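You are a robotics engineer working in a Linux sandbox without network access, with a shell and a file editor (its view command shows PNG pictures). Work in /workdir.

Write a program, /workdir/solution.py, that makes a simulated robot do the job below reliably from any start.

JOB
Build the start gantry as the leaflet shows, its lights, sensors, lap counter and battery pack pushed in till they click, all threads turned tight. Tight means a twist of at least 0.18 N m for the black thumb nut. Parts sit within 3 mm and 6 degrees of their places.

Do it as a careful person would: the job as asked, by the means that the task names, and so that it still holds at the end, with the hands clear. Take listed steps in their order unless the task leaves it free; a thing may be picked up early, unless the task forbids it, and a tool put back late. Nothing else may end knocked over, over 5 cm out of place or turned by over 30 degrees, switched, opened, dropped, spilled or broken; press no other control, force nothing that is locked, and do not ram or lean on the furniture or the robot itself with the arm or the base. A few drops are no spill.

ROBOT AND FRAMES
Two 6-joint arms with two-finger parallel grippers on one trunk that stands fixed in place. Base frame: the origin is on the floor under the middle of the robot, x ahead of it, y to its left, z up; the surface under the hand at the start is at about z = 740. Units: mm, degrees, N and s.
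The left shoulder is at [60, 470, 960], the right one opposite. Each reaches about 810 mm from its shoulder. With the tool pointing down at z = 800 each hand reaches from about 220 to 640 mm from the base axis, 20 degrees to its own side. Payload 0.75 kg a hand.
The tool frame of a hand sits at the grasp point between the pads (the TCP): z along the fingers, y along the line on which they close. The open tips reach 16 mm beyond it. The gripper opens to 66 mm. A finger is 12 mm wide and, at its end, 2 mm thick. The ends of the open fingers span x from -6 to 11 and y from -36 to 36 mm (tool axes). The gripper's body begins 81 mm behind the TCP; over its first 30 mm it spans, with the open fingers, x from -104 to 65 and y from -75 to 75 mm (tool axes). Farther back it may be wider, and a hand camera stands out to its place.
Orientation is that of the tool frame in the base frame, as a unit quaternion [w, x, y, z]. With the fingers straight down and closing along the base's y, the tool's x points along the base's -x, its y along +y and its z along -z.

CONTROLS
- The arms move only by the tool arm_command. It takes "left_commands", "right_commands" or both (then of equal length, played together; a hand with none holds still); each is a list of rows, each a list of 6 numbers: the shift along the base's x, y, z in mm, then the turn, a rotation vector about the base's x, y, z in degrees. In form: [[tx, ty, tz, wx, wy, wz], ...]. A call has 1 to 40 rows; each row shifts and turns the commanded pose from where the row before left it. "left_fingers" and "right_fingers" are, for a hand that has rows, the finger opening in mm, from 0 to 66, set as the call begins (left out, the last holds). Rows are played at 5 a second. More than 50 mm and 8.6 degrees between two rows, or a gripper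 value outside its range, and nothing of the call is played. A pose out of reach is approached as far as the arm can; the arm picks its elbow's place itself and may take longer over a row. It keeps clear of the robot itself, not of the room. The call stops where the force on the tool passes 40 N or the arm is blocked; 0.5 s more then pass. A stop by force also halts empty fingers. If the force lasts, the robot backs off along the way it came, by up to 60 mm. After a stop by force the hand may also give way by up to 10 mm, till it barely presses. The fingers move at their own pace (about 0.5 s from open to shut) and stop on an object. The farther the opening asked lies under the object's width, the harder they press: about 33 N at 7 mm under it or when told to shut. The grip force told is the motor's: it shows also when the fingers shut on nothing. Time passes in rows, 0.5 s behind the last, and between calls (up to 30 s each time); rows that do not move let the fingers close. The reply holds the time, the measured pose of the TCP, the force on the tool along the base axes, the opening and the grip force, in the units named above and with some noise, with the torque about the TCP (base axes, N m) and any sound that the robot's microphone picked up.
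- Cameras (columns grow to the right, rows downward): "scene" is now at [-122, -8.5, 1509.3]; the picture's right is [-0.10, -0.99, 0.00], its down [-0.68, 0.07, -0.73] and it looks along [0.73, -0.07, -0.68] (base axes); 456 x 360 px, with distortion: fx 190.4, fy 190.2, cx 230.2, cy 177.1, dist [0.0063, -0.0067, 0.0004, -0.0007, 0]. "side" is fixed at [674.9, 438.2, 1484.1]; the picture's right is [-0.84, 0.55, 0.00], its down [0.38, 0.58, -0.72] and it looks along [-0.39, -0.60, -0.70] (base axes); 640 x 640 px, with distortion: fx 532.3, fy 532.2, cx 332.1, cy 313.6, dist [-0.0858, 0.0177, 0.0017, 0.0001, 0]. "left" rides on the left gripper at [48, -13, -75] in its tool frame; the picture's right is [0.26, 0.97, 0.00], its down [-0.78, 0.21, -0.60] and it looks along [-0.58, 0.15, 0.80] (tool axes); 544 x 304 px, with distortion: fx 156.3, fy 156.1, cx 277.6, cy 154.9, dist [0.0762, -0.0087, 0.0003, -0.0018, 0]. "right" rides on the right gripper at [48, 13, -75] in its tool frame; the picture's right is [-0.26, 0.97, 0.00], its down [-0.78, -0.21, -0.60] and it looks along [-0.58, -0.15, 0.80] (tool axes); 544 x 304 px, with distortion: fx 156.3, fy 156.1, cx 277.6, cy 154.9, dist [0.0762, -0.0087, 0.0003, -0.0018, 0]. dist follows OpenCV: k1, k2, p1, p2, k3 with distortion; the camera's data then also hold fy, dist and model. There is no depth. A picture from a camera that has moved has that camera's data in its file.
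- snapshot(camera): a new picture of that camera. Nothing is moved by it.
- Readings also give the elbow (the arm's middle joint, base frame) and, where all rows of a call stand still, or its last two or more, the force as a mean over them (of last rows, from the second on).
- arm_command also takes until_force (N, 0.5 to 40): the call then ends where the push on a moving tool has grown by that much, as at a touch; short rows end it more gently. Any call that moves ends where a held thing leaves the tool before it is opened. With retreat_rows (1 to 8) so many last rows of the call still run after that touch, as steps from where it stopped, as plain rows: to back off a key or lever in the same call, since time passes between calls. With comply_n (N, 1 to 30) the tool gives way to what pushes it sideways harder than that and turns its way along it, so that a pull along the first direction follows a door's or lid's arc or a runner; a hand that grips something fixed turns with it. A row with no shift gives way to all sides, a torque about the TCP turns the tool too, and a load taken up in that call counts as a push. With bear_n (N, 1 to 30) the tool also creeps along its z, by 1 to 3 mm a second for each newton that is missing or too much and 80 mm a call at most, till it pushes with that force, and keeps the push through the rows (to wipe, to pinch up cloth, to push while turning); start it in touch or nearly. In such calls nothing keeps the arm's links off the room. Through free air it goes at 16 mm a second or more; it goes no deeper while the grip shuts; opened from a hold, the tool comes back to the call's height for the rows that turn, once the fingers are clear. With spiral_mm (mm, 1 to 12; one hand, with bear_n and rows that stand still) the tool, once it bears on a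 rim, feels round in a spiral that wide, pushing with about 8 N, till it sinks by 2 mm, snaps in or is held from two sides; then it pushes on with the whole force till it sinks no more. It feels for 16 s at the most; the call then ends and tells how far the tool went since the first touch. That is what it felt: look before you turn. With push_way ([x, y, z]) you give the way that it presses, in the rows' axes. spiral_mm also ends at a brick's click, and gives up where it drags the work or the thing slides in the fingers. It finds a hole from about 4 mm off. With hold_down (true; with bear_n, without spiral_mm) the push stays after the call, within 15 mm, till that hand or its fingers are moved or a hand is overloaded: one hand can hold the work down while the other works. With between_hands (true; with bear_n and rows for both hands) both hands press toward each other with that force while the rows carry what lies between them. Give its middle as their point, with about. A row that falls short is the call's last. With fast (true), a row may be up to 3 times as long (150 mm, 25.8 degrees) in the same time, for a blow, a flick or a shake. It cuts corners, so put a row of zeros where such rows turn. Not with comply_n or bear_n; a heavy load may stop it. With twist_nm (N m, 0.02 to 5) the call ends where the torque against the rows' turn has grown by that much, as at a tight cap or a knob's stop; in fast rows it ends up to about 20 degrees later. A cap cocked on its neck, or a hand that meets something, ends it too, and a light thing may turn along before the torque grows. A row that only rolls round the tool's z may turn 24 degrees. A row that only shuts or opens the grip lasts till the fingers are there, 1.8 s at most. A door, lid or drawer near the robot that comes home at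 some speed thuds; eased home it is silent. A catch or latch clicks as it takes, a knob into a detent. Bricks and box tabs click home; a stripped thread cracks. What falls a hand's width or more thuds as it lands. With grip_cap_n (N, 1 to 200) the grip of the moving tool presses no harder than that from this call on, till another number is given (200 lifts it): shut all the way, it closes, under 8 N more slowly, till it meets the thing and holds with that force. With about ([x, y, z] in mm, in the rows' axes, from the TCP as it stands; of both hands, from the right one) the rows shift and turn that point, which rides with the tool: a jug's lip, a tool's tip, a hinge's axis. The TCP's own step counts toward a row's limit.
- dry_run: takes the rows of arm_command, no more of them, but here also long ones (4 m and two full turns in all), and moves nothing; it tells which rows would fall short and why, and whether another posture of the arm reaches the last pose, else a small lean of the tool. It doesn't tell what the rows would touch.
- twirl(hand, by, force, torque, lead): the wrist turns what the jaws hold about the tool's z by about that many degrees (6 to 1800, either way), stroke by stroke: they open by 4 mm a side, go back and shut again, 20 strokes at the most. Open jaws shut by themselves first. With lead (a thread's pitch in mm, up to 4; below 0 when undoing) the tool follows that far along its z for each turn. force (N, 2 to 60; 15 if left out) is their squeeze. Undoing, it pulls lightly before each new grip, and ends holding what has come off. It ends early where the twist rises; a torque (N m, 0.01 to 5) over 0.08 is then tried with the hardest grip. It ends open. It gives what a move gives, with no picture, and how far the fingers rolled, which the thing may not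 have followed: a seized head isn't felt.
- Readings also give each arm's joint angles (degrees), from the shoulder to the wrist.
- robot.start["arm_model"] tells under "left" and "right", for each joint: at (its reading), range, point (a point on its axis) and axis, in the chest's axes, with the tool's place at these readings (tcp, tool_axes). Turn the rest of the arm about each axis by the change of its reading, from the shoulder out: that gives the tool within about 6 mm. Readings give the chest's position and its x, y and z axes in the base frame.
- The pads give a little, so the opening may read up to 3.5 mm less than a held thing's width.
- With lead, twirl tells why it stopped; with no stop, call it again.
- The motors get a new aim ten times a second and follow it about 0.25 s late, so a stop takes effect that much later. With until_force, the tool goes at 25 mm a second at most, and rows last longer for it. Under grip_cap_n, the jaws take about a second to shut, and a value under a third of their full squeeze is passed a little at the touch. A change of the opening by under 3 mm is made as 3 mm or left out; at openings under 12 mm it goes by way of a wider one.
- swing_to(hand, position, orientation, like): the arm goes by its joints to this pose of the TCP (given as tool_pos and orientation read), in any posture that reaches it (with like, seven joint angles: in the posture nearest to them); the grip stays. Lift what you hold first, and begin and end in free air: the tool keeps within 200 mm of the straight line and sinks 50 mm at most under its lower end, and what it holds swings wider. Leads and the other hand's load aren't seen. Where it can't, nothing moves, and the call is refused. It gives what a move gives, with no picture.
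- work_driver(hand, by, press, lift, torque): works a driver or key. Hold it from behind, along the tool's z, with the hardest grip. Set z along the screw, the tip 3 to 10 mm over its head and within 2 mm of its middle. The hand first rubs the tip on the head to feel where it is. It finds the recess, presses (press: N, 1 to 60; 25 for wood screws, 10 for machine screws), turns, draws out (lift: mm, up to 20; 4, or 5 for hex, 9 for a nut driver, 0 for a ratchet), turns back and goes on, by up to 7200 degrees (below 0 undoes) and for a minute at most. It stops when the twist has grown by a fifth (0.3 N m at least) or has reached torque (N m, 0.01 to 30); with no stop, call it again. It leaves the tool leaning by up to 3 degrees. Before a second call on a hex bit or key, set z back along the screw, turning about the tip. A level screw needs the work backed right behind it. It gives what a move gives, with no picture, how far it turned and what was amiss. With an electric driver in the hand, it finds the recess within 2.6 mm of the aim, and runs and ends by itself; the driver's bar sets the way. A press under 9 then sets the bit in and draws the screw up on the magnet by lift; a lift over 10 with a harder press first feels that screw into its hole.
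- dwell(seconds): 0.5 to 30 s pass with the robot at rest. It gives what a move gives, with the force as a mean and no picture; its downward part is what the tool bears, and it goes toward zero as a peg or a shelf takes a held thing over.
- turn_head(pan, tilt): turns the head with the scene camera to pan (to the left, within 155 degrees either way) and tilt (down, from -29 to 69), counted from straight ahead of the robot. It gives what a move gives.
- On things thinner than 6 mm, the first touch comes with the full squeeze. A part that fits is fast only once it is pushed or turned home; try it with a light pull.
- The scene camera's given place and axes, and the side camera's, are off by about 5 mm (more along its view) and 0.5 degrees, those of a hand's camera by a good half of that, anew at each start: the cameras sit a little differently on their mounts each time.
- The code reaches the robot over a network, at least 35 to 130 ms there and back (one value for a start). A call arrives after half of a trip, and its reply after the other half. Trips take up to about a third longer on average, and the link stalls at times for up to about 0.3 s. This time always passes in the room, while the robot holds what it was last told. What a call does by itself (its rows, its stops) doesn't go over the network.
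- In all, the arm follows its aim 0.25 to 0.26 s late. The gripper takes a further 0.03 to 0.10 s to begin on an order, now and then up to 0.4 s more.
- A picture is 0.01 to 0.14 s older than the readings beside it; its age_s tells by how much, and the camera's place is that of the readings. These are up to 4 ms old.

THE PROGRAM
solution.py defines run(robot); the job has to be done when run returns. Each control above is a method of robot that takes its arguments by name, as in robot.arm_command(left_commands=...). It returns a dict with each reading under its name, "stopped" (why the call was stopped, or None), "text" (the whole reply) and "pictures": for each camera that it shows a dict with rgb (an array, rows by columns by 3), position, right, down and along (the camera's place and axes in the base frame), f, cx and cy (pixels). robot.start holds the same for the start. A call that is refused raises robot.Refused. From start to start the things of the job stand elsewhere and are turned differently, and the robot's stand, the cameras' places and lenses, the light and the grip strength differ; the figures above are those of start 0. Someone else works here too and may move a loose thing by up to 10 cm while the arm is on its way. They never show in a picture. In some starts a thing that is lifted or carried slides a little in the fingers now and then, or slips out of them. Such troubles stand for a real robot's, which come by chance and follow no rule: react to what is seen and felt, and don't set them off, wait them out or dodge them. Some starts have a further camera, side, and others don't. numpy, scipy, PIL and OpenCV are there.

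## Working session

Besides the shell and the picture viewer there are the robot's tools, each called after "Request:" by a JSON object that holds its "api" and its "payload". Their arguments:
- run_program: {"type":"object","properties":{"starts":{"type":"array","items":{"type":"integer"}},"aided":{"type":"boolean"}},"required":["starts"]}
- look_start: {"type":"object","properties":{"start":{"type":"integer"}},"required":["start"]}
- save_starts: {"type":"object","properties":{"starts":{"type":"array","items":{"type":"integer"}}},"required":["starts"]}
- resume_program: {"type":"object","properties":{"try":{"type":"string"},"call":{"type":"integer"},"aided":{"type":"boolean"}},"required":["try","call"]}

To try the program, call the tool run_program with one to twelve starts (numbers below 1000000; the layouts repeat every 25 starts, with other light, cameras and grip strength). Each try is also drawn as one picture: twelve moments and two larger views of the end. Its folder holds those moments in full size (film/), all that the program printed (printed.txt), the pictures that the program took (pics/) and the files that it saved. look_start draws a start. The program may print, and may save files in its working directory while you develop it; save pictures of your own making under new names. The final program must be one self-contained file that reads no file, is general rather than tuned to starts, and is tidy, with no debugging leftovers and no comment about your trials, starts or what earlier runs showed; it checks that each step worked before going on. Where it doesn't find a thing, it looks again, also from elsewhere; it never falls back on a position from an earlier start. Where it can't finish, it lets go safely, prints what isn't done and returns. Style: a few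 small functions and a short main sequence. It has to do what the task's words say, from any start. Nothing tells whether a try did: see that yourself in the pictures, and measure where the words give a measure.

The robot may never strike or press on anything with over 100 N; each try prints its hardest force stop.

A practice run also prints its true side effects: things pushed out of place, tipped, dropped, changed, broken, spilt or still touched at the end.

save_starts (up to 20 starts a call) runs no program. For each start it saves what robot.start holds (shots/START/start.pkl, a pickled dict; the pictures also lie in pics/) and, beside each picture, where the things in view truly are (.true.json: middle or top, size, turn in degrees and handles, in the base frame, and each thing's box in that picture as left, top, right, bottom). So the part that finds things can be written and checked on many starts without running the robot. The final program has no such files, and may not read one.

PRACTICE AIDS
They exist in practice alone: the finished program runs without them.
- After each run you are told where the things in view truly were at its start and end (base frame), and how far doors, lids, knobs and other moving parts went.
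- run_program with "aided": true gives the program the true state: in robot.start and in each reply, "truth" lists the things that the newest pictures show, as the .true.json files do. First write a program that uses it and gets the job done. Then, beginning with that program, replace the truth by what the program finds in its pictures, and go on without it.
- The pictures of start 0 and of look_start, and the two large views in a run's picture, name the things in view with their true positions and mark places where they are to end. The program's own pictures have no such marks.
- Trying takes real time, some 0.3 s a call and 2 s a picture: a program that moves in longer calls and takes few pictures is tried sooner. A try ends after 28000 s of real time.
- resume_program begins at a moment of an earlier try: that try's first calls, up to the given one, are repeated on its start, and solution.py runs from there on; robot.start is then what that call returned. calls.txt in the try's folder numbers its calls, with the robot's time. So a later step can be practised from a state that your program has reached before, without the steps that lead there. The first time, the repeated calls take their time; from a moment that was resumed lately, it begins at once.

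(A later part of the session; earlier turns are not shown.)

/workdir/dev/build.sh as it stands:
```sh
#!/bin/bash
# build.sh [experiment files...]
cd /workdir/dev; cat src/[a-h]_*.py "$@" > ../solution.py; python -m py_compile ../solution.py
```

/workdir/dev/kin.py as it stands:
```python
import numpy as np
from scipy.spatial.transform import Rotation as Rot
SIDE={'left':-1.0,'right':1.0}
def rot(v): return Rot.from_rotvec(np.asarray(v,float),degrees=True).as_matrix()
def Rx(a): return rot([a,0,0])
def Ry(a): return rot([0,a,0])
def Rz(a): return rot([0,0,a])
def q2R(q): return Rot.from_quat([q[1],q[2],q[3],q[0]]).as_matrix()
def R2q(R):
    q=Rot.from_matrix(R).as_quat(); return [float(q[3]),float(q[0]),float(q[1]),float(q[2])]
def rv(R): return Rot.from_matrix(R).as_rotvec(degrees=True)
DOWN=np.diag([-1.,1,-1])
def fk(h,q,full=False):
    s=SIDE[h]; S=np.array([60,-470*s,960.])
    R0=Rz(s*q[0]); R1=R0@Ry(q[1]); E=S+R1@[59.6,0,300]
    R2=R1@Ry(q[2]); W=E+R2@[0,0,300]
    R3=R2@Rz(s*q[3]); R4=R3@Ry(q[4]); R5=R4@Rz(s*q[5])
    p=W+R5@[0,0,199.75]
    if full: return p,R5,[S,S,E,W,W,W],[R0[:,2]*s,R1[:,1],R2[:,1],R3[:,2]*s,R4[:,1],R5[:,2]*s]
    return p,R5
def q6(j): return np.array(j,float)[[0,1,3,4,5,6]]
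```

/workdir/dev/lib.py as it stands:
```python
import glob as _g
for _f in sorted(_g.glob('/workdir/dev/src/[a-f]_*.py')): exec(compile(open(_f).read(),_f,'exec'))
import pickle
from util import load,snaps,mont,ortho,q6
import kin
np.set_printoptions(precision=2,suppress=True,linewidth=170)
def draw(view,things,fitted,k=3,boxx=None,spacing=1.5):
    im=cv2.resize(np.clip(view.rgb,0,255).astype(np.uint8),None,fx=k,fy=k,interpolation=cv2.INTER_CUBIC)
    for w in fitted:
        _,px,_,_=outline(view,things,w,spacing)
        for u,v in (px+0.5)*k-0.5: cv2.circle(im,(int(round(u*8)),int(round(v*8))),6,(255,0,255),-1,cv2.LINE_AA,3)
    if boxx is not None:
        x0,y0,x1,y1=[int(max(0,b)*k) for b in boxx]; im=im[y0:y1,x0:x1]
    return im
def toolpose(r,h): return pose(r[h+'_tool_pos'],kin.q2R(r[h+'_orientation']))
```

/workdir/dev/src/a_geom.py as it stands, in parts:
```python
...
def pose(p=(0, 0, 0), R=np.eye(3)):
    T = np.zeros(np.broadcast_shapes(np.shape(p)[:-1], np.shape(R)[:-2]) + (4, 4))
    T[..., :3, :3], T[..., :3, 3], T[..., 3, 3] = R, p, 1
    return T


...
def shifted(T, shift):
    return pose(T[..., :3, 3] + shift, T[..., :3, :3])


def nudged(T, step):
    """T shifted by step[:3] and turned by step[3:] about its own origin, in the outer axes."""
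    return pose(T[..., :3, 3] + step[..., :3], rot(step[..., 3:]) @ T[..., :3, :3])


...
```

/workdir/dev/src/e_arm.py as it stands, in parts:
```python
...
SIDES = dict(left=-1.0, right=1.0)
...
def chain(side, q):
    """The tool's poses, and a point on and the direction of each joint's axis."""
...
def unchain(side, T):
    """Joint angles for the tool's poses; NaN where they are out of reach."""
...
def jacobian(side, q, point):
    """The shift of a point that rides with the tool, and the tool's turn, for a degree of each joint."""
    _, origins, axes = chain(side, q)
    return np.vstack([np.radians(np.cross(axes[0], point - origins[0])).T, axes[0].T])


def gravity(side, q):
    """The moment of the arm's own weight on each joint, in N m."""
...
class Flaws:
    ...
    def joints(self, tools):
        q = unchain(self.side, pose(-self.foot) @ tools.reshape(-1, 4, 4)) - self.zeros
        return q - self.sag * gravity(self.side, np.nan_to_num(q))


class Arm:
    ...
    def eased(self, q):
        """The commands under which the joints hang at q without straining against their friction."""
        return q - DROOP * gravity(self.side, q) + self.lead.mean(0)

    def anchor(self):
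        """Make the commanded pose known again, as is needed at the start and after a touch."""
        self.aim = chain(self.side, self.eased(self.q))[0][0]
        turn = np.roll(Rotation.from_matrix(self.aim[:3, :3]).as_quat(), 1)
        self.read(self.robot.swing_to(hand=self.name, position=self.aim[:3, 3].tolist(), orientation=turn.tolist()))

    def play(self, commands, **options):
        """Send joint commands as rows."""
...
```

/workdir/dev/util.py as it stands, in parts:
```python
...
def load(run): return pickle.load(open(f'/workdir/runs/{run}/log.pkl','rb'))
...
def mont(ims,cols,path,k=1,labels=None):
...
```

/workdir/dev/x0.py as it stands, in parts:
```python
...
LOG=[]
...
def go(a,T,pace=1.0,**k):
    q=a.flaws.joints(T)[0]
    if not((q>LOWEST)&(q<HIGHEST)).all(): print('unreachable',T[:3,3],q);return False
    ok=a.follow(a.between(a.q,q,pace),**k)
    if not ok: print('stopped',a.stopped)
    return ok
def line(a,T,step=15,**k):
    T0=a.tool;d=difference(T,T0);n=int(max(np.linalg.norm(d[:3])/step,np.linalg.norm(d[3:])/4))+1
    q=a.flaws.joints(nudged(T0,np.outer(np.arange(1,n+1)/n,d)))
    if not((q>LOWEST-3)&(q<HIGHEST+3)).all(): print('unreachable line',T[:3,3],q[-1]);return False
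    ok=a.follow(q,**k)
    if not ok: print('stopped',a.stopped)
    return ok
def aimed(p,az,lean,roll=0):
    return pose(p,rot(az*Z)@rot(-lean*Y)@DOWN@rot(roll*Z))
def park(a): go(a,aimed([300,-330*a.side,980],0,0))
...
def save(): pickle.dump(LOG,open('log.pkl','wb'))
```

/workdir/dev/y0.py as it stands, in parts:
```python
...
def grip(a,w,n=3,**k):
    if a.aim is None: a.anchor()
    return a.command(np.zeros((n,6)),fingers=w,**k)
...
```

Request:
{"api": "run_program", "payload": {"starts": [18,43], "aided": true}}

```text
start 18: the program ran to its end; ended at 272 s after 170 calls; force stops 0; side effects: gantry beam is still touched; picture: runs/009_start18/film.png
truly, at the start (base frame, mm): gantry beam middle [343.0, -59.0, 748.0], turned -90.0 degrees; gantry post middle [295.0, 47.0, 793.0], turned -119.0 degrees; gantry post middle [401.0, 182.0, 793.0], turned -103.0 degrees; black thumb nut middle [584.0, 148.0, 747.0], turned -108.0 degrees; black thumb nut middle [475.0, 268.0, 747.0], turned 168.0 degrees; lane sensor middle [249.0, -452.0, 750.0], turned -110.0 degrees; lane sensor middle [455.0, -441.0, 750.0], turned 107.0 degrees; red start light middle [281.0, -326.0, 752.0], turned 175.0 degrees; yellow start light middle [402.0, -481.0, 752.0], turned -94.0 degrees; green start light middle [373.0, -429.0, 752.0], turned -119.0 degrees; lap counter middle [481.0, -333.0, 751.0], turned -49.0 degrees; battery pack middle [267.0, -202.0, 749.0], turned 129.0 degrees; leaflet middle [629.0, -255.0, 873.0], turned -90.0 degrees; start line base middle [435.0, -65.0, 753.0], turned -90.0 degrees
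truly, at the end (base frame, mm): gantry beam middle [462.0, -62.0, 876.0], turned -90.0 degrees; gantry post middle [366.0, -251.0, 751.0], turned -94.0 degrees; gantry post middle [473.0, 76.0, 820.0], turned -91.0 degrees; black thumb nut middle [584.0, 148.0, 747.0], turned -108.0 degrees; black thumb nut middle [475.0, 268.0, 747.0], turned 168.0 degrees; lane sensor middle [249.0, -452.0, 750.0], turned -110.0 degrees; lane sensor middle [455.0, -441.0, 750.0], turned 107.0 degrees; red start light middle [281.0, -326.0, 752.0], turned 175.0 degrees; yellow start light middle [402.0, -481.0, 752.0], turned -94.0 degrees; green start light middle [373.0, -429.0, 752.0], turned -119.0 degrees; lap counter middle [481.0, -333.0, 751.0], turned -49.0 degrees; battery pack middle [267.0, -202.0, 749.0], turned 129.0 degrees; start line base middle [435.0, -65.0, 753.0], turned -90.0 degrees; leaflet middle [629.0, -255.0, 873.0], turned -90.0 degrees
[-1.06  2.39  1.66  0.35  0.38  0.41] err [ 1.82 -0.94 -1.17 -0.32 -0.28 -0.45]
 inspect post tool [ 0.28  0.25  0.19 -0.15  0.25 -0.02] grip [-0.02  0.01  0.02  0.    0.01 -0.02] [[190.0, 0.65], [526.0, 0.86]]
  hover 2 res [0.61 3.31 1.1  0.12 0.31 0.4 ] err [-0.33 -2.7   0.01 -0.48 -0.47 -0.31]
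stopped stopped in row 6 (left hand): the force on the tool changed by as much as was asked; the commanded pose now lies on the row's line, as far along as the tool got
   down -12 F [-2.5  2.4  0.6] part [ 1.38 -4.7  -6.73 -0.82 -0.82 -0.36]
   bear stop None F [ 1.8 -0.9 16.2] M [0.4, 0.42, 0.02] w 21.1 32.5 tool [ 32.49 142.46  84.39]
 inspect in tool [-0.    0.03  0.28 -0.15  0.16 -0.09] grip [-0.22 -0.08 -0.17 -0.21  1.25 -0.04] [[196.0, 0.75], [559.0, 0.87]]
  part [ 5.5  -8.93 -6.63 -1.68 -0.69 -0.37]
   open stop None F [-2.6  2.5 -0.3] M [0.0, -0.07, 0.01] w 37.0 0.1 tool [ 32.64 142.04  84.7 ]
 inspect after tool [-0.02  0.35  0.39 -0.14  0.16 -0.07] grip [0. 0. 0. 0. 0. 0.] [[486.0, 0.89], [68.0, 0.09]]
CHECKPOINT posts 217.3
find beam [ 0.5   0.01 -0.58] tilt 6.4 yaw -0.5 [581.     0.87]
  pick res [-1.22 -1.52  0.55 -0.28  0.27 -0.15]
   shut stop None F [-5.7 -7.2  2. ] M [-0.06, -0.11, -0.03] w 31.7 33.1 tool [-88.99  11.89  18.24]
 inspect beam tool [ 0.11 -0.21  0.66  0.06  0.05 -0.  ] grip [-0.2   0.33 -0.73  0.36 -0.02  0.11] [[349.0, 0.87], [74.0, 0.95], [0.0, 0.0], [0.0, 0.0]]
  hover 0 res [-2.79 -0.72  4.46  0.04  0.36  0.02] err [ 2.8   0.76 -3.16  0.04 -0.67 -0.13]
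 inspect beam tool [-0.01 -0.09  0.54 -0.01  0.06  0.02] grip [ 0.01 -0.01  0.04 -0.07 -0.02 -0.01] [[349.0, 0.88], [62.0, 1.0], [0.0, 0.0], [0.0, 0.0]]
  hover 1 res [-2.06  0.88  5.12  0.36  0.25 -0.17] err [-0.2  -1.47 -1.67 -0.41 -0.17  0.2 ]
 inspect beam tool [-0.09 -0.02  0.35 -0.    0.03 -0.02] grip [-0.01  0.01 -0.01 -0.1  -0.01  0.01] [[349.0, 0.89], [61.0, 1.0], [0.0, 0.0], [0.0, 0.0]]
  hover 2 res [-2.15 -1.29 -5.88 -0.09  0.65 -0.1 ] err [ 0.74  2.12  9.82  0.1  -0.63  0.06]
CHECKPOINT beam_hover 266.6
stopped stopped in row 3 (right hand): the force on the tool changed by as much as was asked; the commanded pose now lies on the row's line, as far along as the tool got
   down -8 F [-11.8 -11.5  -3.7] part [ 1.06  2.19 10.18  0.11 -0.63  0.16]
 inspect beam low tool [-0.05 -0.22  0.53 -0.01  0.02  0.02] grip [-0.01 -0.01 -0.01 -0.08  0.01 -0.01] [[349.0, 0.88], [63.0, 1.0], [0.0, 0.0], [0.0, 0.0]]
  part [ 1.37  2.22 10.73  0.16 -0.57  0.2 ]
CHECKPOINT beam 271.7

start 43: the program ran to its end; ended at 279 s after 169 calls; force stops 0; side effects: gantry beam is still touched; picture: runs/009_start43/film.png
truly, at the start (base frame, mm): gantry beam middle [343.0, -59.0, 748.0], turned -90.0 degrees; gantry post middle [295.0, 47.0, 793.0], turned -119.0 degrees; gantry post middle [401.0, 182.0, 793.0], turned -103.0 degrees; black thumb nut middle [584.0, 148.0, 747.0], turned -108.0 degrees; black thumb nut middle [475.0, 268.0, 747.0], turned 168.0 degrees; lane sensor middle [249.0, -452.0, 750.0], turned -110.0 degrees; lane sensor middle [455.0, -441.0, 750.0], turned 107.0 degrees; red start light middle [281.0, -326.0, 752.0], turned 175.0 degrees; yellow start light middle [402.0, -481.0, 752.0], turned -94.0 degrees; green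 start light middle [373.0, -429.0, 752.0], turned -119.0 degrees; lap counter middle [481.0, -333.0, 751.0], turned -49.0 degrees; battery pack middle [267.0, -202.0, 749.0], turned 129.0 degrees; start line base middle [435.0, -65.0, 753.0], turned -90.0 degrees; leaflet middle [629.0, -255.0, 873.0], turned -90.0 degrees
truly, at the end (base frame, mm): gantry beam middle [460.0, -65.0, 834.0], turned -90.0 degrees; gantry post middle [460.0, -215.0, 799.0], turned -180.0 degrees; gantry post middle [460.0, 85.0, 799.0], turned -90.0 degrees; black thumb nut middle [584.0, 148.0, 747.0], turned -108.0 degrees; black thumb nut middle [475.0, 268.0, 747.0], turned 168.0 degrees; lane sensor middle [249.0, -452.0, 750.0], turned -110.0 degrees; lane sensor middle [455.0, -441.0, 750.0], turned 107.0 degrees; red start light middle [281.0, -326.0, 752.0], turned 175.0 degrees; yellow start light middle [402.0, -481.0, 752.0], turned -94.0 degrees; green start light middle [373.0, -429.0, 752.0], turned -119.0 degrees; lap counter middle [481.0, -333.0, 751.0], turned -49.0 degrees; battery pack middle [267.0, -202.0, 749.0], turned 129.0 degrees; start line base middle [435.0, -65.0, 753.0], turned -90.0 degrees; leaflet middle [629.0, -255.0, 873.0], turned -90.0 degrees
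  0.03  0.12] err [ 0.94  0.37 -0.18  0.16  0.15 -0.22]
stopped stopped in row 6 (left hand): the force on the tool changed by as much as was asked; the commanded pose now lies on the row's line, as far along as the tool got
   down -12 F [-5.7  3.9  0.7] part [ 0.71 -0.26 -4.28 -0.06  0.1  -0.04]
   bear stop None F [ 2.  -0.5 15.7] M [0.45, 0.44, 0.07] w 21.1 32.8 tool [ 35.37 149.31  86.09]
 inspect in tool [-0.07  0.44 -0.34 -0.18  0.16 -0.  ] grip [-0.5   1.13  4.11 -0.02  3.47 -1.81] [[202.0, 0.46], [506.0, 0.87]]
  part [ 1.81 -0.58 -8.69 -0.66  3.02  1.94]
   open stop None F [-5.2  4.  -0.9] M [-0.21, -0.15, 0.01] w 37.0 0.1 tool [ 35.36 149.41  86.52]
 inspect after tool [ 0.47  0.37  0.08 -0.11  0.26  0.01] grip [0. 0. 0. 0. 0. 0.] [[499.0, 0.87], [65.0, 0.86]]
CHECKPOINT posts 217.8
find beam [ 0.24 -0.14 -0.39] tilt 7.4 yaw -0.4 [638.     0.85]
  pick res [ 0.11 -1.58 -0.39 -0.27  0.21  0.1 ]
   shut stop None F [-4.9 -7.6  3.3] M [-0.06, -0.11, -0.03] w 31.7 32.6 tool [-90.23  11.48  18.74]
 inspect beam tool [ 0.11  0.01  0.3   0.01 -0.01  0.03] grip [ 0.16  0.32 -0.41  0.78 -0.01  0.31] [[350.0, 0.89], [63.0, 1.0], [0.0, 0.0], [0.0, 0.0]]
  hover 0 res [ 0.65  0.71  5.49 -0.07  0.37  0.04] err [-0.78 -1.11 -5.23  0.06 -1.12 -0.32]
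 inspect beam tool [-0.06  0.14 -0.08  0.01  0.03  0.1 ] grip [-0.    0.   -0.    0.02  0.   -0.  ] [[348.0, 0.88], [64.0, 1.0], [0.0, 0.0], [0.0, 0.0]]
  hover 1 res [ 1.77  2.21  8.72  0.23  0.08 -0.12] err [-1.36 -1.92 -5.77 -0.33 -0.11  0.21]
 inspect beam tool [ 0.16  0.09  0.29  0.03 -0.   -0.07] grip [ 0.01 -0.   -0.    0.01  0.   -0.  ] [[348.0, 0.88], [63.0, 1.0], [0.0, 0.0], [0.0, 0.0]]
  hover 2 res [ 1.56  1.75  8.96  0.35 -0.06 -0.12] err [-0.01 -0.22 -1.67 -0.35  0.04 -0.05]
CHECKPOINT beam_hover 268.7
   down -8 F [11.1 11.8 -1.3] part [-0.43 -0.58 -9.97 -0.31  0.01  0.04]
   down -14 F [-4.8 -5.2 -2.5] part [ -1.7   -1.88 -17.26  -0.56   0.2    0.07]
   down -22 F [-2.5 -2.9  0.4] part [ -1.14  -0.96 -25.21  -0.27   0.09  -0.15]
stopped stopped in row 5 (right hand): the force on the tool changed by as much as was asked; the commanded pose now lies on the row's line, as far along as the tool got
   down -33 F [1.1 0.6 0.7] part [ -0.45  -0.52 -31.47   0.05  -0.2   -0.11]
 inspect beam low tool [-0.2  -0.01  0.3  -0.01 -0.13 -0.05] grip [ 0.02 -0.01 -0.   -0.09 -0.09 -0.01] [[344.0, 0.88], [68.0, 1.0], [0.0, 0.0], [8.0, 0.88]]
  part [ -0.79  -0.64 -31.46   0.09  -0.24  -0.08]
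CHECKPOINT beam 278.8
```

```bash
cd /workdir; for s in 18 43; do cut -c1-170 runs/009_start$s/printed.txt | grep -v "sight\|inspect" | head -32; echo; done; cat runs/009_start18/calls.txt | sed -n 50,80p | tr '\n' ';'
```

```text
CHECKPOINT cal 102.3
find post0 [14.53  5.69 -1.37] tilt 0.7 yaw 157.2 [168.     0.29]
  pick res [ 0.09 -1.43 -0.14 -0.2  -0.06  0.02]
   shut stop None F [-0.8  0.   5. ] M [-0.06, 0.12, 0.01] w 20.3 32.6 tool [-123.57  122.     61.63]
  hover 0 res [ 1.07 -0.3   4.47  0.23 -0.43  0.04] err [-2.62  0.26 -2.04 -1.2   0.29  0.72]
  hover 1 res [-0.94  0.1   1.72 -0.14 -0.1  -0.31] err [ 2.68 -0.24  1.73  0.09 -0.48  0.55]
  hover 2 res [ 1.34 -0.61  1.46 -0.18 -0.1  -0.14] err [-2.09  1.09  0.06  0.37  0.05  0.5 ]
stopped stopped in row 5 (right hand): the held thing left the tool; the commanded pose is now the measured one
   down -12 F [-4.5 -2.7 -0.3] part [ -2.32  -0.17 -10.25  -0.12   0.38   0.12]
   bear stop None F [1.1 0.4 2.5] M [-0.08, 0.18, 0.04] w 0.0 24.7 tool [  30.83 -149.32   61.32]
  part [ -1.25   1.16 -28.79  -0.26   0.85   1.1 ]
   open stop None F [ 3.   2.3 -1.5] M [-0.08, 0.13, 0.0] w 16.0 0.2 tool [  30.77 -148.93   60.92]
find post1 [-0.16 -0.43 -1.85] tilt 0.6 yaw 167.3 [164.    0.9]
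  pick res [-0.16  1.17  2.78  0.1   0.04  0.28]
   shut stop None F [ 2.4 -2.2  6.7] M [0.14, 0.19, -0.06] w 21.1 33.0 tool [-30.7  245.08  58.83]
  hover 0 res [0.56 2.28 0.77 0.33 0.28 0.35] err [ 1.33 -3.11 -2.33 -0.91 -0.38 -0.41]
  hover 1 res [-1.06  2.39  1.66  0.35  0.38  0.41] err [ 1.82 -0.94 -1.17 -0.32 -0.28 -0.45]
  hover 2 res [0.61 3.31 1.1  0.12 0.31 0.4 ] err [-0.33 -2.7   0.01 -0.48 -0.47 -0.31]
stopped stopped in row 6 (left hand): the force on the tool changed by as much as was asked; the commanded pose now lies on the row's line, as far along as the tool got
   down -12 F [-2.5  2.4  0.6] part [ 1.38 -4.7  -6.73 -0.82 -0.82 -0.36]
   bear stop None F [ 1.8 -0.9 16.2] M [0.4, 0.42, 0.02] w 21.1 32.5 tool [ 32.49 142.46  84.39]
  part [ 5.5  -8.93 -6.63 -1.68 -0.69 -0.37]
   open stop None F [-2.6  2.5 -0.3] M [0.0, -0.07, 0.01] w 37.0 0.1 tool [ 32.64 142.04  84.7 ]
CHECKPOINT posts 217.3
find beam [ 0.5   0.01 -0.58] tilt 6.4 yaw -0.5 [581.     0.87]
  pick res [-1.22 -1.52  0.55 -0.28  0.27 -0.15]
   shut stop None F [-5.7 -7.2  2. ] M [-0.06, -0.11, -0.03] w 31.7 33.1 tool [-88.99  11.89  18.24]
  hover 0 res [-2.79 -0.72  4.46  0.04  0.36  0.02] err [ 2.8   0.76 -3.16  0.04 -0.67 -0.13]
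  hover 1 res [-2.06  0.88  5.12  0.36  0.25 -0.17] err [-0.2  -1.47 -1.67 -0.41 -0.17  0.2 ]
  hover 2 res [-2.15 -1.29 -5.88 -0.09  0.65 -0.1 ] err [ 0.74  2.12  9.82  0.1  -0.63  0.06]
CHECKPOINT beam_hover 266.6
stopped stopped in row 3 (right hand): the force on the tool changed by as much as was asked; the commanded pose now lies on the row's line, as far along as the tool got

CHECKPOINT cal 104.2
find post0 [-0.26 -0.74 -0.43] tilt 0.7 yaw 150.4 [170.     0.85]
  pick res [-0.67  0.11 -0.96  0.04  0.18 -0.01]
   shut stop None F [4.5 8.7 7.8] M [-0.37, -0.03, 0.04] w 21.1 32.8 tool [-138.06  113.57   61.99]
  hover 0 res [ 0.22  0.13  0.68  0.17 -0.21  0.24] err [ 1.75 -0.35 -1.28  0.12 -0.07 -0.14]
  hover 1 res [ 0.08  0.07  0.5   0.07 -0.11 -0.07] err [ 0.33 -0.1  -0.05 -0.05  0.15 -0.06]
   down -12 F [2.1 1.  2.3] part [  0.24  -0.15 -12.66   0.07  -0.02   0.04]
   down -27 F [0.7 0.3 6. ] part [  0.74  -0.11 -26.91   0.16  -0.08   0.1 ]
   bear stop None F [-0.7 -1.7 16.2] M [-0.26, 0.34, 0.07] w 21.1 33.0 tool [  27.8  -149.63   66.96]
  part [ -0.45   0.6  -26.88   0.46   1.2   -0.12]
   open stop None F [2.3 1.2 0. ] M [-0.08, 0.19, 0.03] w 37.0 0.2 tool [  28.52 -149.16   67.12]
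find post1 [ 0.05 -0.77 -2.25] tilt 0.5 yaw 165.8 [172.     0.87]
  pick res [-1.12 -0.25 -0.89 -0.03  0.08 -0.13]
   shut stop None F [-1.3  1.9  5.7] M [-0.05, -0.21, 0.01] w 21.1 32.8 tool [-29.43 246.28  62.14]
  hover 0 res [-0.77 -0.13 -1.17  0.04  0.27  0.06] err [ 0.49  1.14  3.52  1.13 -1.19  1.45]
  hover 1 res [-1.74 -0.83 -0.49  0.11  0.06 -0.  ] err [ 1.33  0.22 -0.21 -0.18 -0.24 -0.06]
  hover 2 res [-2.1  -0.86  0.02 -0.17  0.03  0.12] err [ 0.94  0.37 -0.18  0.16  0.15 -0.22]
stopped stopped in row 6 (left hand): the force on the tool changed by as much as was asked; the commanded pose now lies on the row's line, as far along as the tool got
   down -12 F [-5.7  3.9  0.7] part [ 0.71 -0.26 -4.28 -0.06  0.1  -0.04]
   bear stop None F [ 2.  -0.5 15.7] M [0.45, 0.44, 0.07] w 21.1 32.8 tool [ 35.37 149.31  86.09]
  part [ 1.81 -0.58 -8.69 -0.66  3.02  1.94]
   open stop None F [-5.2  4.  -0.9] M [-0.21, -0.15, 0.01] w 37.0 0.1 tool [ 35.36 149.41  86.52]
CHECKPOINT posts 217.8
find beam [ 0.24 -0.14 -0.39] tilt 7.4 yaw -0.4 [638.     0.85]
  pick res [ 0.11 -1.58 -0.39 -0.27  0.21  0.1 ]
   shut stop None F [-4.9 -7.6  3.3] M [-0.06, -0.11, -0.03] w 31.7 32.6 tool [-90.23  11.48  18.74]
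  hover 0 res [ 0.65  0.71  5.49 -0.07  0.37  0.04] err [-0.78 -1.11 -5.23  0.06 -1.12 -0.32]
  hover 1 res [ 1.77  2.21  8.72  0.23  0.08 -0.12] err [-1.36 -1.92 -5.77 -0.33 -0.11  0.21]
  hover 2 res [ 1.56  1.75  8.96  0.35 -0.06 -0.12] err [-0.01 -0.22 -1.67 -0.35  0.04 -0.05]
CHECKPOINT beam_hover 268.7
   down -8 F [11.1 11.8 -1.3] part [-0.43 -0.58 -9.97 -0.31  0.01  0.04]
   down -14 F [-4.8 -5.2 -2.5] part [ -1.7   -1.88 -17.26  -0.56   0.2    0.07]

50 108.4 s snapshot;51 111.4 s arm_command;52 112.7 s arm_command;53 113.7 s dwell;54 113.8 s snapshot;55 116.3 s arm_command;56 117.3 s arm_command;57 118.5 s arm_command;58 120.1 s arm_command;59 121.5 s arm_command;60 123.3 s arm_command;61 125.1 s arm_command;62 128.5 s arm_command;63 129.9 s arm_command;64 131.3 s arm_command;65 132.1 s arm_command;66 133.2 s dwell;67 133.2 s snapshot;68 135.0 s arm_command;69 136.6 s arm_command;70 137.4 s arm_command;71 138.5 s dwell;72 138.6 s snapshot;73 140.2 s arm_command;74 141.8 s arm_command;75 142.6 s arm_command;76 143.7 s dwell;77 143.8 s snapshot;78 146.2 s arm_command;79 147.8 s arm_command;80 148.8 s dwell;
```

```bash
cd /workdir/dev; cat >> y0.py <<'E'
_cmd=Arm.command
def _logged(a,rows,fingers=None,**k):
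    q0=a.q;r=_cmd(a,rows,fingers,**k);aim=a.aim
    if aim is not None:
        for row in np.asarray(rows,float): aim=nudged(aim,row)
    LOG.append(dict(kind='cmd',arm=a.name,q0=q0,q=a.q,aim=aim,n=len(rows),F=a.force,M=np.array(r[a.name+'_moment']),stop=r['stopped'],k=k,t=r['t'],w=a.width,tag=getattr(a,'tag',''),held=getattr(a,'held',None) and a.held.name,text=r['text']))
    return r
Arm.command=_logged
E
cat > y2.py <<'E'
def run(robot):
    T=robot.start['truth'];B=pose([*[t['centre'] for t in T if t['name']=='start line base'][0][:2],740]);A={h:Arm(robot,h) for h in SIDES}
    for a in A.values(): park(a)
    a=A['right'];rng=np.random.default_rng(0)
    for k,T in enumerate([aimed([300,-300,900],30,0),aimed([450,-70,900],45,0),aimed([450,-100,900],45,70)]):
        a.tag='move';go(a,T);q=a.q;e=a.eased(q[None])[0];a.play(e[None]);a.tag='ramp%d'%k
        amp=np.array([.8,2.2,1.8,1.2,1.2,1.2])
        for s in np.r_[np.linspace(0,1,16)[1:],np.linspace(1,-1,31)[1:],np.linspace(-1,0,16)[1:]]: a.play(np.array([e+s*amp*[1,1,-1,1,1,1]]*3))
        a.tag='step%d'%k
        for i in range(30):
            d=rng.uniform(-1,1,6)*[1.5,2.5,2.5,2,2,2];a.play(np.array([e+d]*3))
    # contact on the base plate
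    a.tag='move';grip(a,0,3)
    for k,(p,az,lean) in enumerate([([-15,-60,30],45,0),([-15,0,30],45,30)]):
        a.tag='move';T=aimed(B[:3,3]+p,az,lean);go(a,shifted(T,80*Z));line(a,T);a.tag='press%d'%k
        for dz in list(range(3,50,3))+list(range(48,0,-6)):
            if not a.play(np.array([a.eased(a.flaws.joints(shifted(T,-dz*Z)))[0]]*3)): print('stop',a.stopped);a.anchor();break
        a.tag='move';line(a,shifted(T,80*Z))
    save()
E
./build.sh x0.py y0.py y2.py
```

```text
(no output)
```

Request:
{"api": "run_program", "payload": {"starts": [18,43], "aided": true}}

```text
start 18: the program crashed; ended at 311 s after 258 calls; force stops 0; side effects: none; picture: runs/010_start18/film.png
truly, at the start (base frame, mm): gantry beam middle [343.0, -59.0, 748.0], turned -90.0 degrees; gantry post middle [295.0, 47.0, 793.0], turned -119.0 degrees; gantry post middle [401.0, 182.0, 793.0], turned -103.0 degrees; black thumb nut middle [584.0, 148.0, 747.0], turned -108.0 degrees; black thumb nut middle [475.0, 268.0, 747.0], turned 168.0 degrees; lane sensor middle [249.0, -452.0, 750.0], turned -110.0 degrees; lane sensor middle [455.0, -441.0, 750.0], turned 107.0 degrees; red start light middle [281.0, -326.0, 752.0], turned 175.0 degrees; yellow start light middle [402.0, -481.0, 752.0], turned -94.0 degrees; green start light middle [373.0, -429.0, 752.0], turned -119.0 degrees; lap counter middle [481.0, -333.0, 751.0], turned -49.0 degrees; battery pack middle [267.0, -202.0, 749.0], turned 129.0 degrees; leaflet middle [629.0, -255.0, 873.0], turned -90.0 degrees; start line base middle [435.0, -65.0, 753.0], turned -90.0 degrees
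truly, at the end (base frame, mm): gantry beam middle [343.0, -59.0, 748.0], turned -90.0 degrees; gantry post middle [295.0, 47.0, 793.0], turned -119.0 degrees; gantry post middle [401.0, 182.0, 793.0], turned -103.0 degrees; black thumb nut middle [584.0, 148.0, 747.0], turned -108.0 degrees; black thumb nut middle [475.0, 268.0, 747.0], turned 168.0 degrees; lane sensor middle [249.0, -452.0, 750.0], turned -110.0 degrees; lane sensor middle [455.0, -441.0, 750.0], turned 107.0 degrees; red start light middle [281.0, -326.0, 752.0], turned 175.0 degrees; yellow start light middle [402.0, -481.0, 752.0], turned -94.0 degrees; green start light middle [373.0, -429.0, 752.0], turned -119.0 degrees; lap counter middle [481.0, -333.0, 751.0], turned -49.0 degrees; battery pack middle [267.0, -202.0, 749.0], turned 129.0 degrees; start line base middle [435.0, -65.0, 753.0], turned -90.0 degrees; leaflet middle [629.0, -255.0, 873.0], turned -90.0 degrees
unreachable [ 450. -100.  900.] [  42.68   23.48  120.65  176.12   34.17 -177.58]
Traceback (most recent call last):
  File "solution.py", line 778, in run
    d=rng.uniform(-1,1,6)*[1.5,2.5,2.5,2,2,2];a.play(np.array([e+d]*3))
                                              ~~~~~~^^^^^^^^^^^^^^^^^^^
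  File "solution.py", line 591, in play
    self.command([difference(b, a) for a, b in zip(aims, aims[1:])], **options)
    ~~~~~~~~~~~~^^^^^^^^^^^^^^^^^^^^^^^^^^^^^^^^^^^^^^^^^^^^^^^^^^^^^^^^^^^^^^^
  File "solution.py", line 762, in _logged
    q0=a.q;r=_cmd(a,rows,fingers,**k);aim=a.aim
             ~~~~^^^^^^^^^^^^^^^^^^^^
  File "solution.py", line 575, in command
    return self.read(self.robot.arm_command(**{self.name + '_commands': np.asarray(rows).tolist()}, **options))
                     ~~~~~~~~~~~~~~~~~~~~~~^^^^^^^^^^^^^^^^^^^^^^^^^^^^^^^^^^^^^^^^^^^^^^^^^^^^^^^^^^^^^^^^^^^
Refused: row 1 steps farther than a row can; nothing moved

start 43: the program crashed; ended at 318 s after 258 calls; force stops 0; side effects: none; picture: runs/010_start43/film.png
truly, at the start (base frame, mm): gantry beam middle [343.0, -59.0, 748.0], turned -90.0 degrees; gantry post middle [295.0, 47.0, 793.0], turned -119.0 degrees; gantry post middle [401.0, 182.0, 793.0], turned -103.0 degrees; black thumb nut middle [584.0, 148.0, 747.0], turned -108.0 degrees; black thumb nut middle [475.0, 268.0, 747.0], turned 168.0 degrees; lane sensor middle [249.0, -452.0, 750.0], turned -110.0 degrees; lane sensor middle [455.0, -441.0, 750.0], turned 107.0 degrees; red start light middle [281.0, -326.0, 752.0], turned 175.0 degrees; yellow start light middle [402.0, -481.0, 752.0], turned -94.0 degrees; green start light middle [373.0, -429.0, 752.0], turned -119.0 degrees; lap counter middle [481.0, -333.0, 751.0], turned -49.0 degrees; battery pack middle [267.0, -202.0, 749.0], turned 129.0 degrees; start line base middle [435.0, -65.0, 753.0], turned -90.0 degrees; leaflet middle [629.0, -255.0, 873.0], turned -90.0 degrees
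truly, at the end (base frame, mm): gantry beam middle [343.0, -59.0, 748.0], turned -90.0 degrees; gantry post middle [295.0, 47.0, 793.0], turned -119.0 degrees; gantry post middle [401.0, 182.0, 793.0], turned -103.0 degrees; black thumb nut middle [584.0, 148.0, 747.0], turned -108.0 degrees; black thumb nut middle [475.0, 268.0, 747.0], turned 168.0 degrees; lane sensor middle [249.0, -452.0, 750.0], turned -110.0 degrees; lane sensor middle [455.0, -441.0, 750.0], turned 107.0 degrees; red start light middle [281.0, -326.0, 752.0], turned 175.0 degrees; yellow start light middle [402.0, -481.0, 752.0], turned -94.0 degrees; green start light middle [373.0, -429.0, 752.0], turned -119.0 degrees; lap counter middle [481.0, -333.0, 751.0], turned -49.0 degrees; battery pack middle [267.0, -202.0, 749.0], turned 129.0 degrees; start line base middle [435.0, -65.0, 753.0], turned -90.0 degrees; leaflet middle [629.0, -255.0, 873.0], turned -90.0 degrees
unreachable [ 450. -100.  900.] [  42.68   23.48  120.65  176.12   34.17 -177.58]
Traceback (most recent call last):
  File "solution.py", line 778, in run
    d=rng.uniform(-1,1,6)*[1.5,2.5,2.5,2,2,2];a.play(np.array([e+d]*3))
                                              ~~~~~~^^^^^^^^^^^^^^^^^^^
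  File "solution.py", line 591, in play
    self.command([difference(b, a) for a, b in zip(aims, aims[1:])], **options)
    ~~~~~~~~~~~~^^^^^^^^^^^^^^^^^^^^^^^^^^^^^^^^^^^^^^^^^^^^^^^^^^^^^^^^^^^^^^^
  File "solution.py", line 762, in _logged
    q0=a.q;r=_cmd(a,rows,fingers,**k);aim=a.aim
             ~~~~^^^^^^^^^^^^^^^^^^^^
  File "solution.py", line 575, in command
    return self.read(self.robot.arm_command(**{self.name + '_commands': np.asarray(rows).tolist()}, **options))
                     ~~~~~~~~~~~~~~~~~~~~~~^^^^^^^^^^^^^^^^^^^^^^^^^^^^^^^^^^^^^^^^^^^^^^^^^^^^^^^^^^^^^^^^^^^
Refused: row 1 steps farther than a row can; nothing moved
```

```bash
cd /workdir/dev; sed -i 's/aimed(\[450,-100,900\],45,70)/aimed([450,-100,900],0,75)/; s/\*\[1.5,2.5,2.5,2,2,2\];a.play(np.array(\[e+d\]\*3))/*[1.2,2.0,1.8,1.5,1.5,1.5];a.play(np.array([(unchain(1,a.aim[None])[0]+e+d)\/2]+[e+d]*3))/; s/^def run(robot):/def main(robot):/' y2.py; cat > yz.py <<'E'
def run(robot):
    try: main(robot)
    finally: save()
E
./build.sh x0.py y0.py y2.py yz.py
```

```text
(no output)
```

Request:
{"api": "run_program", "payload": {"starts": [18,43], "aided": true}}

```text
start 18: the program ran to its end; ended at 424 s after 325 calls; force stops 1, the hardest at 40 N; side effects: none; picture: runs/011_start18/film.png
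truly, at the start (base frame, mm): gantry beam middle [343.0, -59.0, 748.0], turned -90.0 degrees; gantry post middle [295.0, 47.0, 793.0], turned -119.0 degrees; gantry post middle [401.0, 182.0, 793.0], turned -103.0 degrees; black thumb nut middle [584.0, 148.0, 747.0], turned -108.0 degrees; black thumb nut middle [475.0, 268.0, 747.0], turned 168.0 degrees; lane sensor middle [249.0, -452.0, 750.0], turned -110.0 degrees; lane sensor middle [455.0, -441.0, 750.0], turned 107.0 degrees; red start light middle [281.0, -326.0, 752.0], turned 175.0 degrees; yellow start light middle [402.0, -481.0, 752.0], turned -94.0 degrees; green start light middle [373.0, -429.0, 752.0], turned -119.0 degrees; lap counter middle [481.0, -333.0, 751.0], turned -49.0 degrees; battery pack middle [267.0, -202.0, 749.0], turned 129.0 degrees; leaflet middle [629.0, -255.0, 873.0], turned -90.0 degrees; start line base middle [435.0, -65.0, 753.0], turned -90.0 degrees
truly, at the end (base frame, mm): gantry beam middle [343.0, -59.0, 748.0], turned -90.0 degrees; gantry post middle [295.0, 47.0, 793.0], turned -119.0 degrees; gantry post middle [401.0, 182.0, 793.0], turned -103.0 degrees; black thumb nut middle [584.0, 148.0, 747.0], turned -108.0 degrees; black thumb nut middle [475.0, 268.0, 747.0], turned 168.0 degrees; lane sensor middle [249.0, -452.0, 750.0], turned -110.0 degrees; lane sensor middle [455.0, -441.0, 750.0], turned 107.0 degrees; red start light middle [281.0, -326.0, 752.0], turned 175.0 degrees; yellow start light middle [402.0, -481.0, 752.0], turned -94.0 degrees; green start light middle [373.0, -429.0, 752.0], turned -119.0 degrees; lap counter middle [481.0, -333.0, 751.0], turned -49.0 degrees; battery pack middle [267.0, -202.0, 749.0], turned 129.0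 degrees; start line base middle [435.0, -65.0, 753.0], turned -90.0 degrees; leaflet middle [629.0, -255.0, 873.0], turned -90.0 degrees
stop stopped in row 3 (right hand): the force on the tool passed its limit at 40 N (the readings are from after the stop); the commanded pose is now the measured one

start 43: the program ran to its end; ended at 431 s after 325 calls; force stops 1, the hardest at 40 N; side effects: none; picture: runs/011_start43/film.png
truly, at the start (base frame, mm): gantry beam middle [343.0, -59.0, 748.0], turned -90.0 degrees; gantry post middle [295.0, 47.0, 793.0], turned -119.0 degrees; gantry post middle [401.0, 182.0, 793.0], turned -103.0 degrees; black thumb nut middle [584.0, 148.0, 747.0], turned -108.0 degrees; black thumb nut middle [475.0, 268.0, 747.0], turned 168.0 degrees; lane sensor middle [249.0, -452.0, 750.0], turned -110.0 degrees; lane sensor middle [455.0, -441.0, 750.0], turned 107.0 degrees; red start light middle [281.0, -326.0, 752.0], turned 175.0 degrees; yellow start light middle [402.0, -481.0, 752.0], turned -94.0 degrees; green start light middle [373.0, -429.0, 752.0], turned -119.0 degrees; lap counter middle [481.0, -333.0, 751.0], turned -49.0 degrees; battery pack middle [267.0, -202.0, 749.0], turned 129.0 degrees; start line base middle [435.0, -65.0, 753.0], turned -90.0 degrees; leaflet middle [629.0, -255.0, 873.0], turned -90.0 degrees
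truly, at the end (base frame, mm): gantry beam middle [343.0, -59.0, 748.0], turned -90.0 degrees; gantry post middle [295.0, 47.0, 793.0], turned -119.0 degrees; gantry post middle [401.0, 182.0, 793.0], turned -103.0 degrees; black thumb nut middle [584.0, 148.0, 747.0], turned -108.0 degrees; black thumb nut middle [475.0, 268.0, 747.0], turned 168.0 degrees; lane sensor middle [249.0, -452.0, 750.0], turned -110.0 degrees; lane sensor middle [455.0, -441.0, 750.0], turned 107.0 degrees; red start light middle [281.0, -326.0, 752.0], turned 175.0 degrees; yellow start light middle [402.0, -481.0, 752.0], turned -94.0 degrees; green start light middle [373.0, -429.0, 752.0], turned -119.0 degrees; lap counter middle [481.0, -333.0, 751.0], turned -49.0 degrees; battery pack middle [267.0, -202.0, 749.0], turned 129.0 degrees; start line base middle [435.0, -65.0, 753.0], turned -90.0 degrees; leaflet middle [629.0, -255.0, 873.0], turned -90.0 degrees
stop stopped in row 1 (right hand): the force on the tool passed its limit at 40 N (the readings are from after the stop); the commanded pose is now the measured one
```

```bash
cd /workdir/dev; cat >> util.py <<'E'
def plot(panels,cols,path,W=320,H=260):
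    """panels: list of (title,[(x,y,colour,line)])"""
    ims=[]
    for title,series in panels:
        im=np.full((H,W,3),255,np.uint8);xs=np.concatenate([s[0] for s in series]);ys=np.concatenate([s[1] for s in series])
        x0,x1,y0,y1=xs.min(),xs.max()+1e-9,ys.min(),ys.max()+1e-9
        f=lambda x,y:np.c_[30+(np.asarray(x)-x0)/(x1-x0)*(W-40),H-20-(np.asarray(y)-y0)/(y1-y0)*(H-45)].round().astype(np.int32)
        if y0<0<y1: cv2.polylines(im,[f([x0,x1],[0,0])],False,(200,200,200))
        if x0<0<x1: cv2.polylines(im,[f([0,0],[y0,y1])],False,(200,200,200))
        for x,y,c,l in series:
            P=f(x,y)
            if l: cv2.polylines(im,[P],False,c,1,cv2.LINE_AA)
            for p in P: cv2.circle(im,tuple(int(k) for k in p),2,c,-1)
        for t,p in(('%.2f'%y1,(0,32)),('%.2f'%y0,(0,H-22)),('%.2f'%x0,(25,H-4)),('%.2f'%x1,(W-45,H-4)),(title,(70,14))): cv2.putText(im,t,p,0,0.4,(0,0,0),1)
        ims.append(im)
    mont(ims,cols,path,labels=['']*len(ims))
E
cat > t19.py <<'E'
from lib import *
from util import plot
def data(run):
    D=[e for e in load(run) if e['kind']=='cmd' and e['aim'] is not None and not e['stop']]
    for e in D:
        s=SIDES[e['arm']];e['c']=unchain(s,e['aim'][None])[0];T=chain(s,e['q'])[0][0];J=jacobian(s,e['q'],T[:3,3])
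        e['tau']=-(J[:3].T@e['F']*180/np.pi/1000+J[3:].T@e['M']);e['g']=gravity(s,e['q'][None])[0];e['T']=T
    return D
if __name__=='__main__':
  P=[];R=['011_start18','011_start43'];DD=[data(r) for r in R];col=[(200,0,0),(0,0,200)]
  for k in range(3):
    for j in range(6):
        S=[]
        for D,c in zip(DD,col):
            E=[e for e in D if e['tag']=='ramp%d'%k];S.append((np.array([e['c'][j]-E[0]['c'][j] for e in E]),np.array([e['c'][j]-e['q'][j] for e in E]),c,1))
        P.append(('ramp%d j%d cmd-q g=%.1f'%(k,j,E[0]['g'][j]),S))
  for j in range(6):
    P.append(('tau vs cmd-q j%d'%j,[(np.array([e['c'][j]-e['q'][j] for e in D if e['tag']!='move']),np.array([e['tau'][j] for e in D if e['tag']!='move']),c,0) for D,c in zip(DD,col)]))
  plot(P,6,'../v/a.png')
  for D in DD:
    for j in range(6):
        E=[e for e in D if e['tag']!='move'];A=np.array([[e['tau'][j],e['g'][j],1] for e in E]);b=np.array([e['c'][j]-e['q'][j] for e in E])
        A2=np.array([[e['c'][j]-e['q'][j],e['g'][j],1] for e in E]);x=np.linalg.lstsq(A2,A[:,0],rcond=None)[0];print(j,'Nm/deg %.3f deg/Nm %.3f gcoef %.2f const %.2f rms %.3f'%(x[0],1/x[0],x[1],x[2],np.std(A2@x-A[:,0])))
E
python t19.py
```

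```text
0 Nm/deg 1.731 deg/Nm 0.578 gcoef 0.00 const -0.05 rms 0.498
1 Nm/deg 2.243 deg/Nm 0.446 gcoef 0.38 const -0.16 rms 1.651
2 Nm/deg 2.689 deg/Nm 0.372 gcoef 0.82 const -1.11 rms 1.373
3 Nm/deg 0.065 deg/Nm 15.383 gcoef -0.17 const -0.01 rms 0.225
4 Nm/deg 0.411 deg/Nm 2.433 gcoef 0.27 const 0.23 rms 1.305
5 Nm/deg 0.015 deg/Nm 68.821 gcoef 4.49 const -0.00 rms 0.033
0 Nm/deg 2.020 deg/Nm 0.495 gcoef 0.00 const -0.08 rms 0.528
1 Nm/deg 2.232 deg/Nm 0.448 gcoef 0.39 const -0.25 rms 1.684
2 Nm/deg 3.261 deg/Nm 0.307 gcoef 0.24 const 0.46 rms 1.125
3 Nm/deg 0.181 deg/Nm 5.522 gcoef -0.29 const 0.02 rms 0.220
4 Nm/deg 0.500 deg/Nm 1.999 gcoef 0.15 const 0.16 rms 1.328
5 Nm/deg 0.022 deg/Nm 45.643 gcoef 1.24 const -0.01 rms 0.034
```

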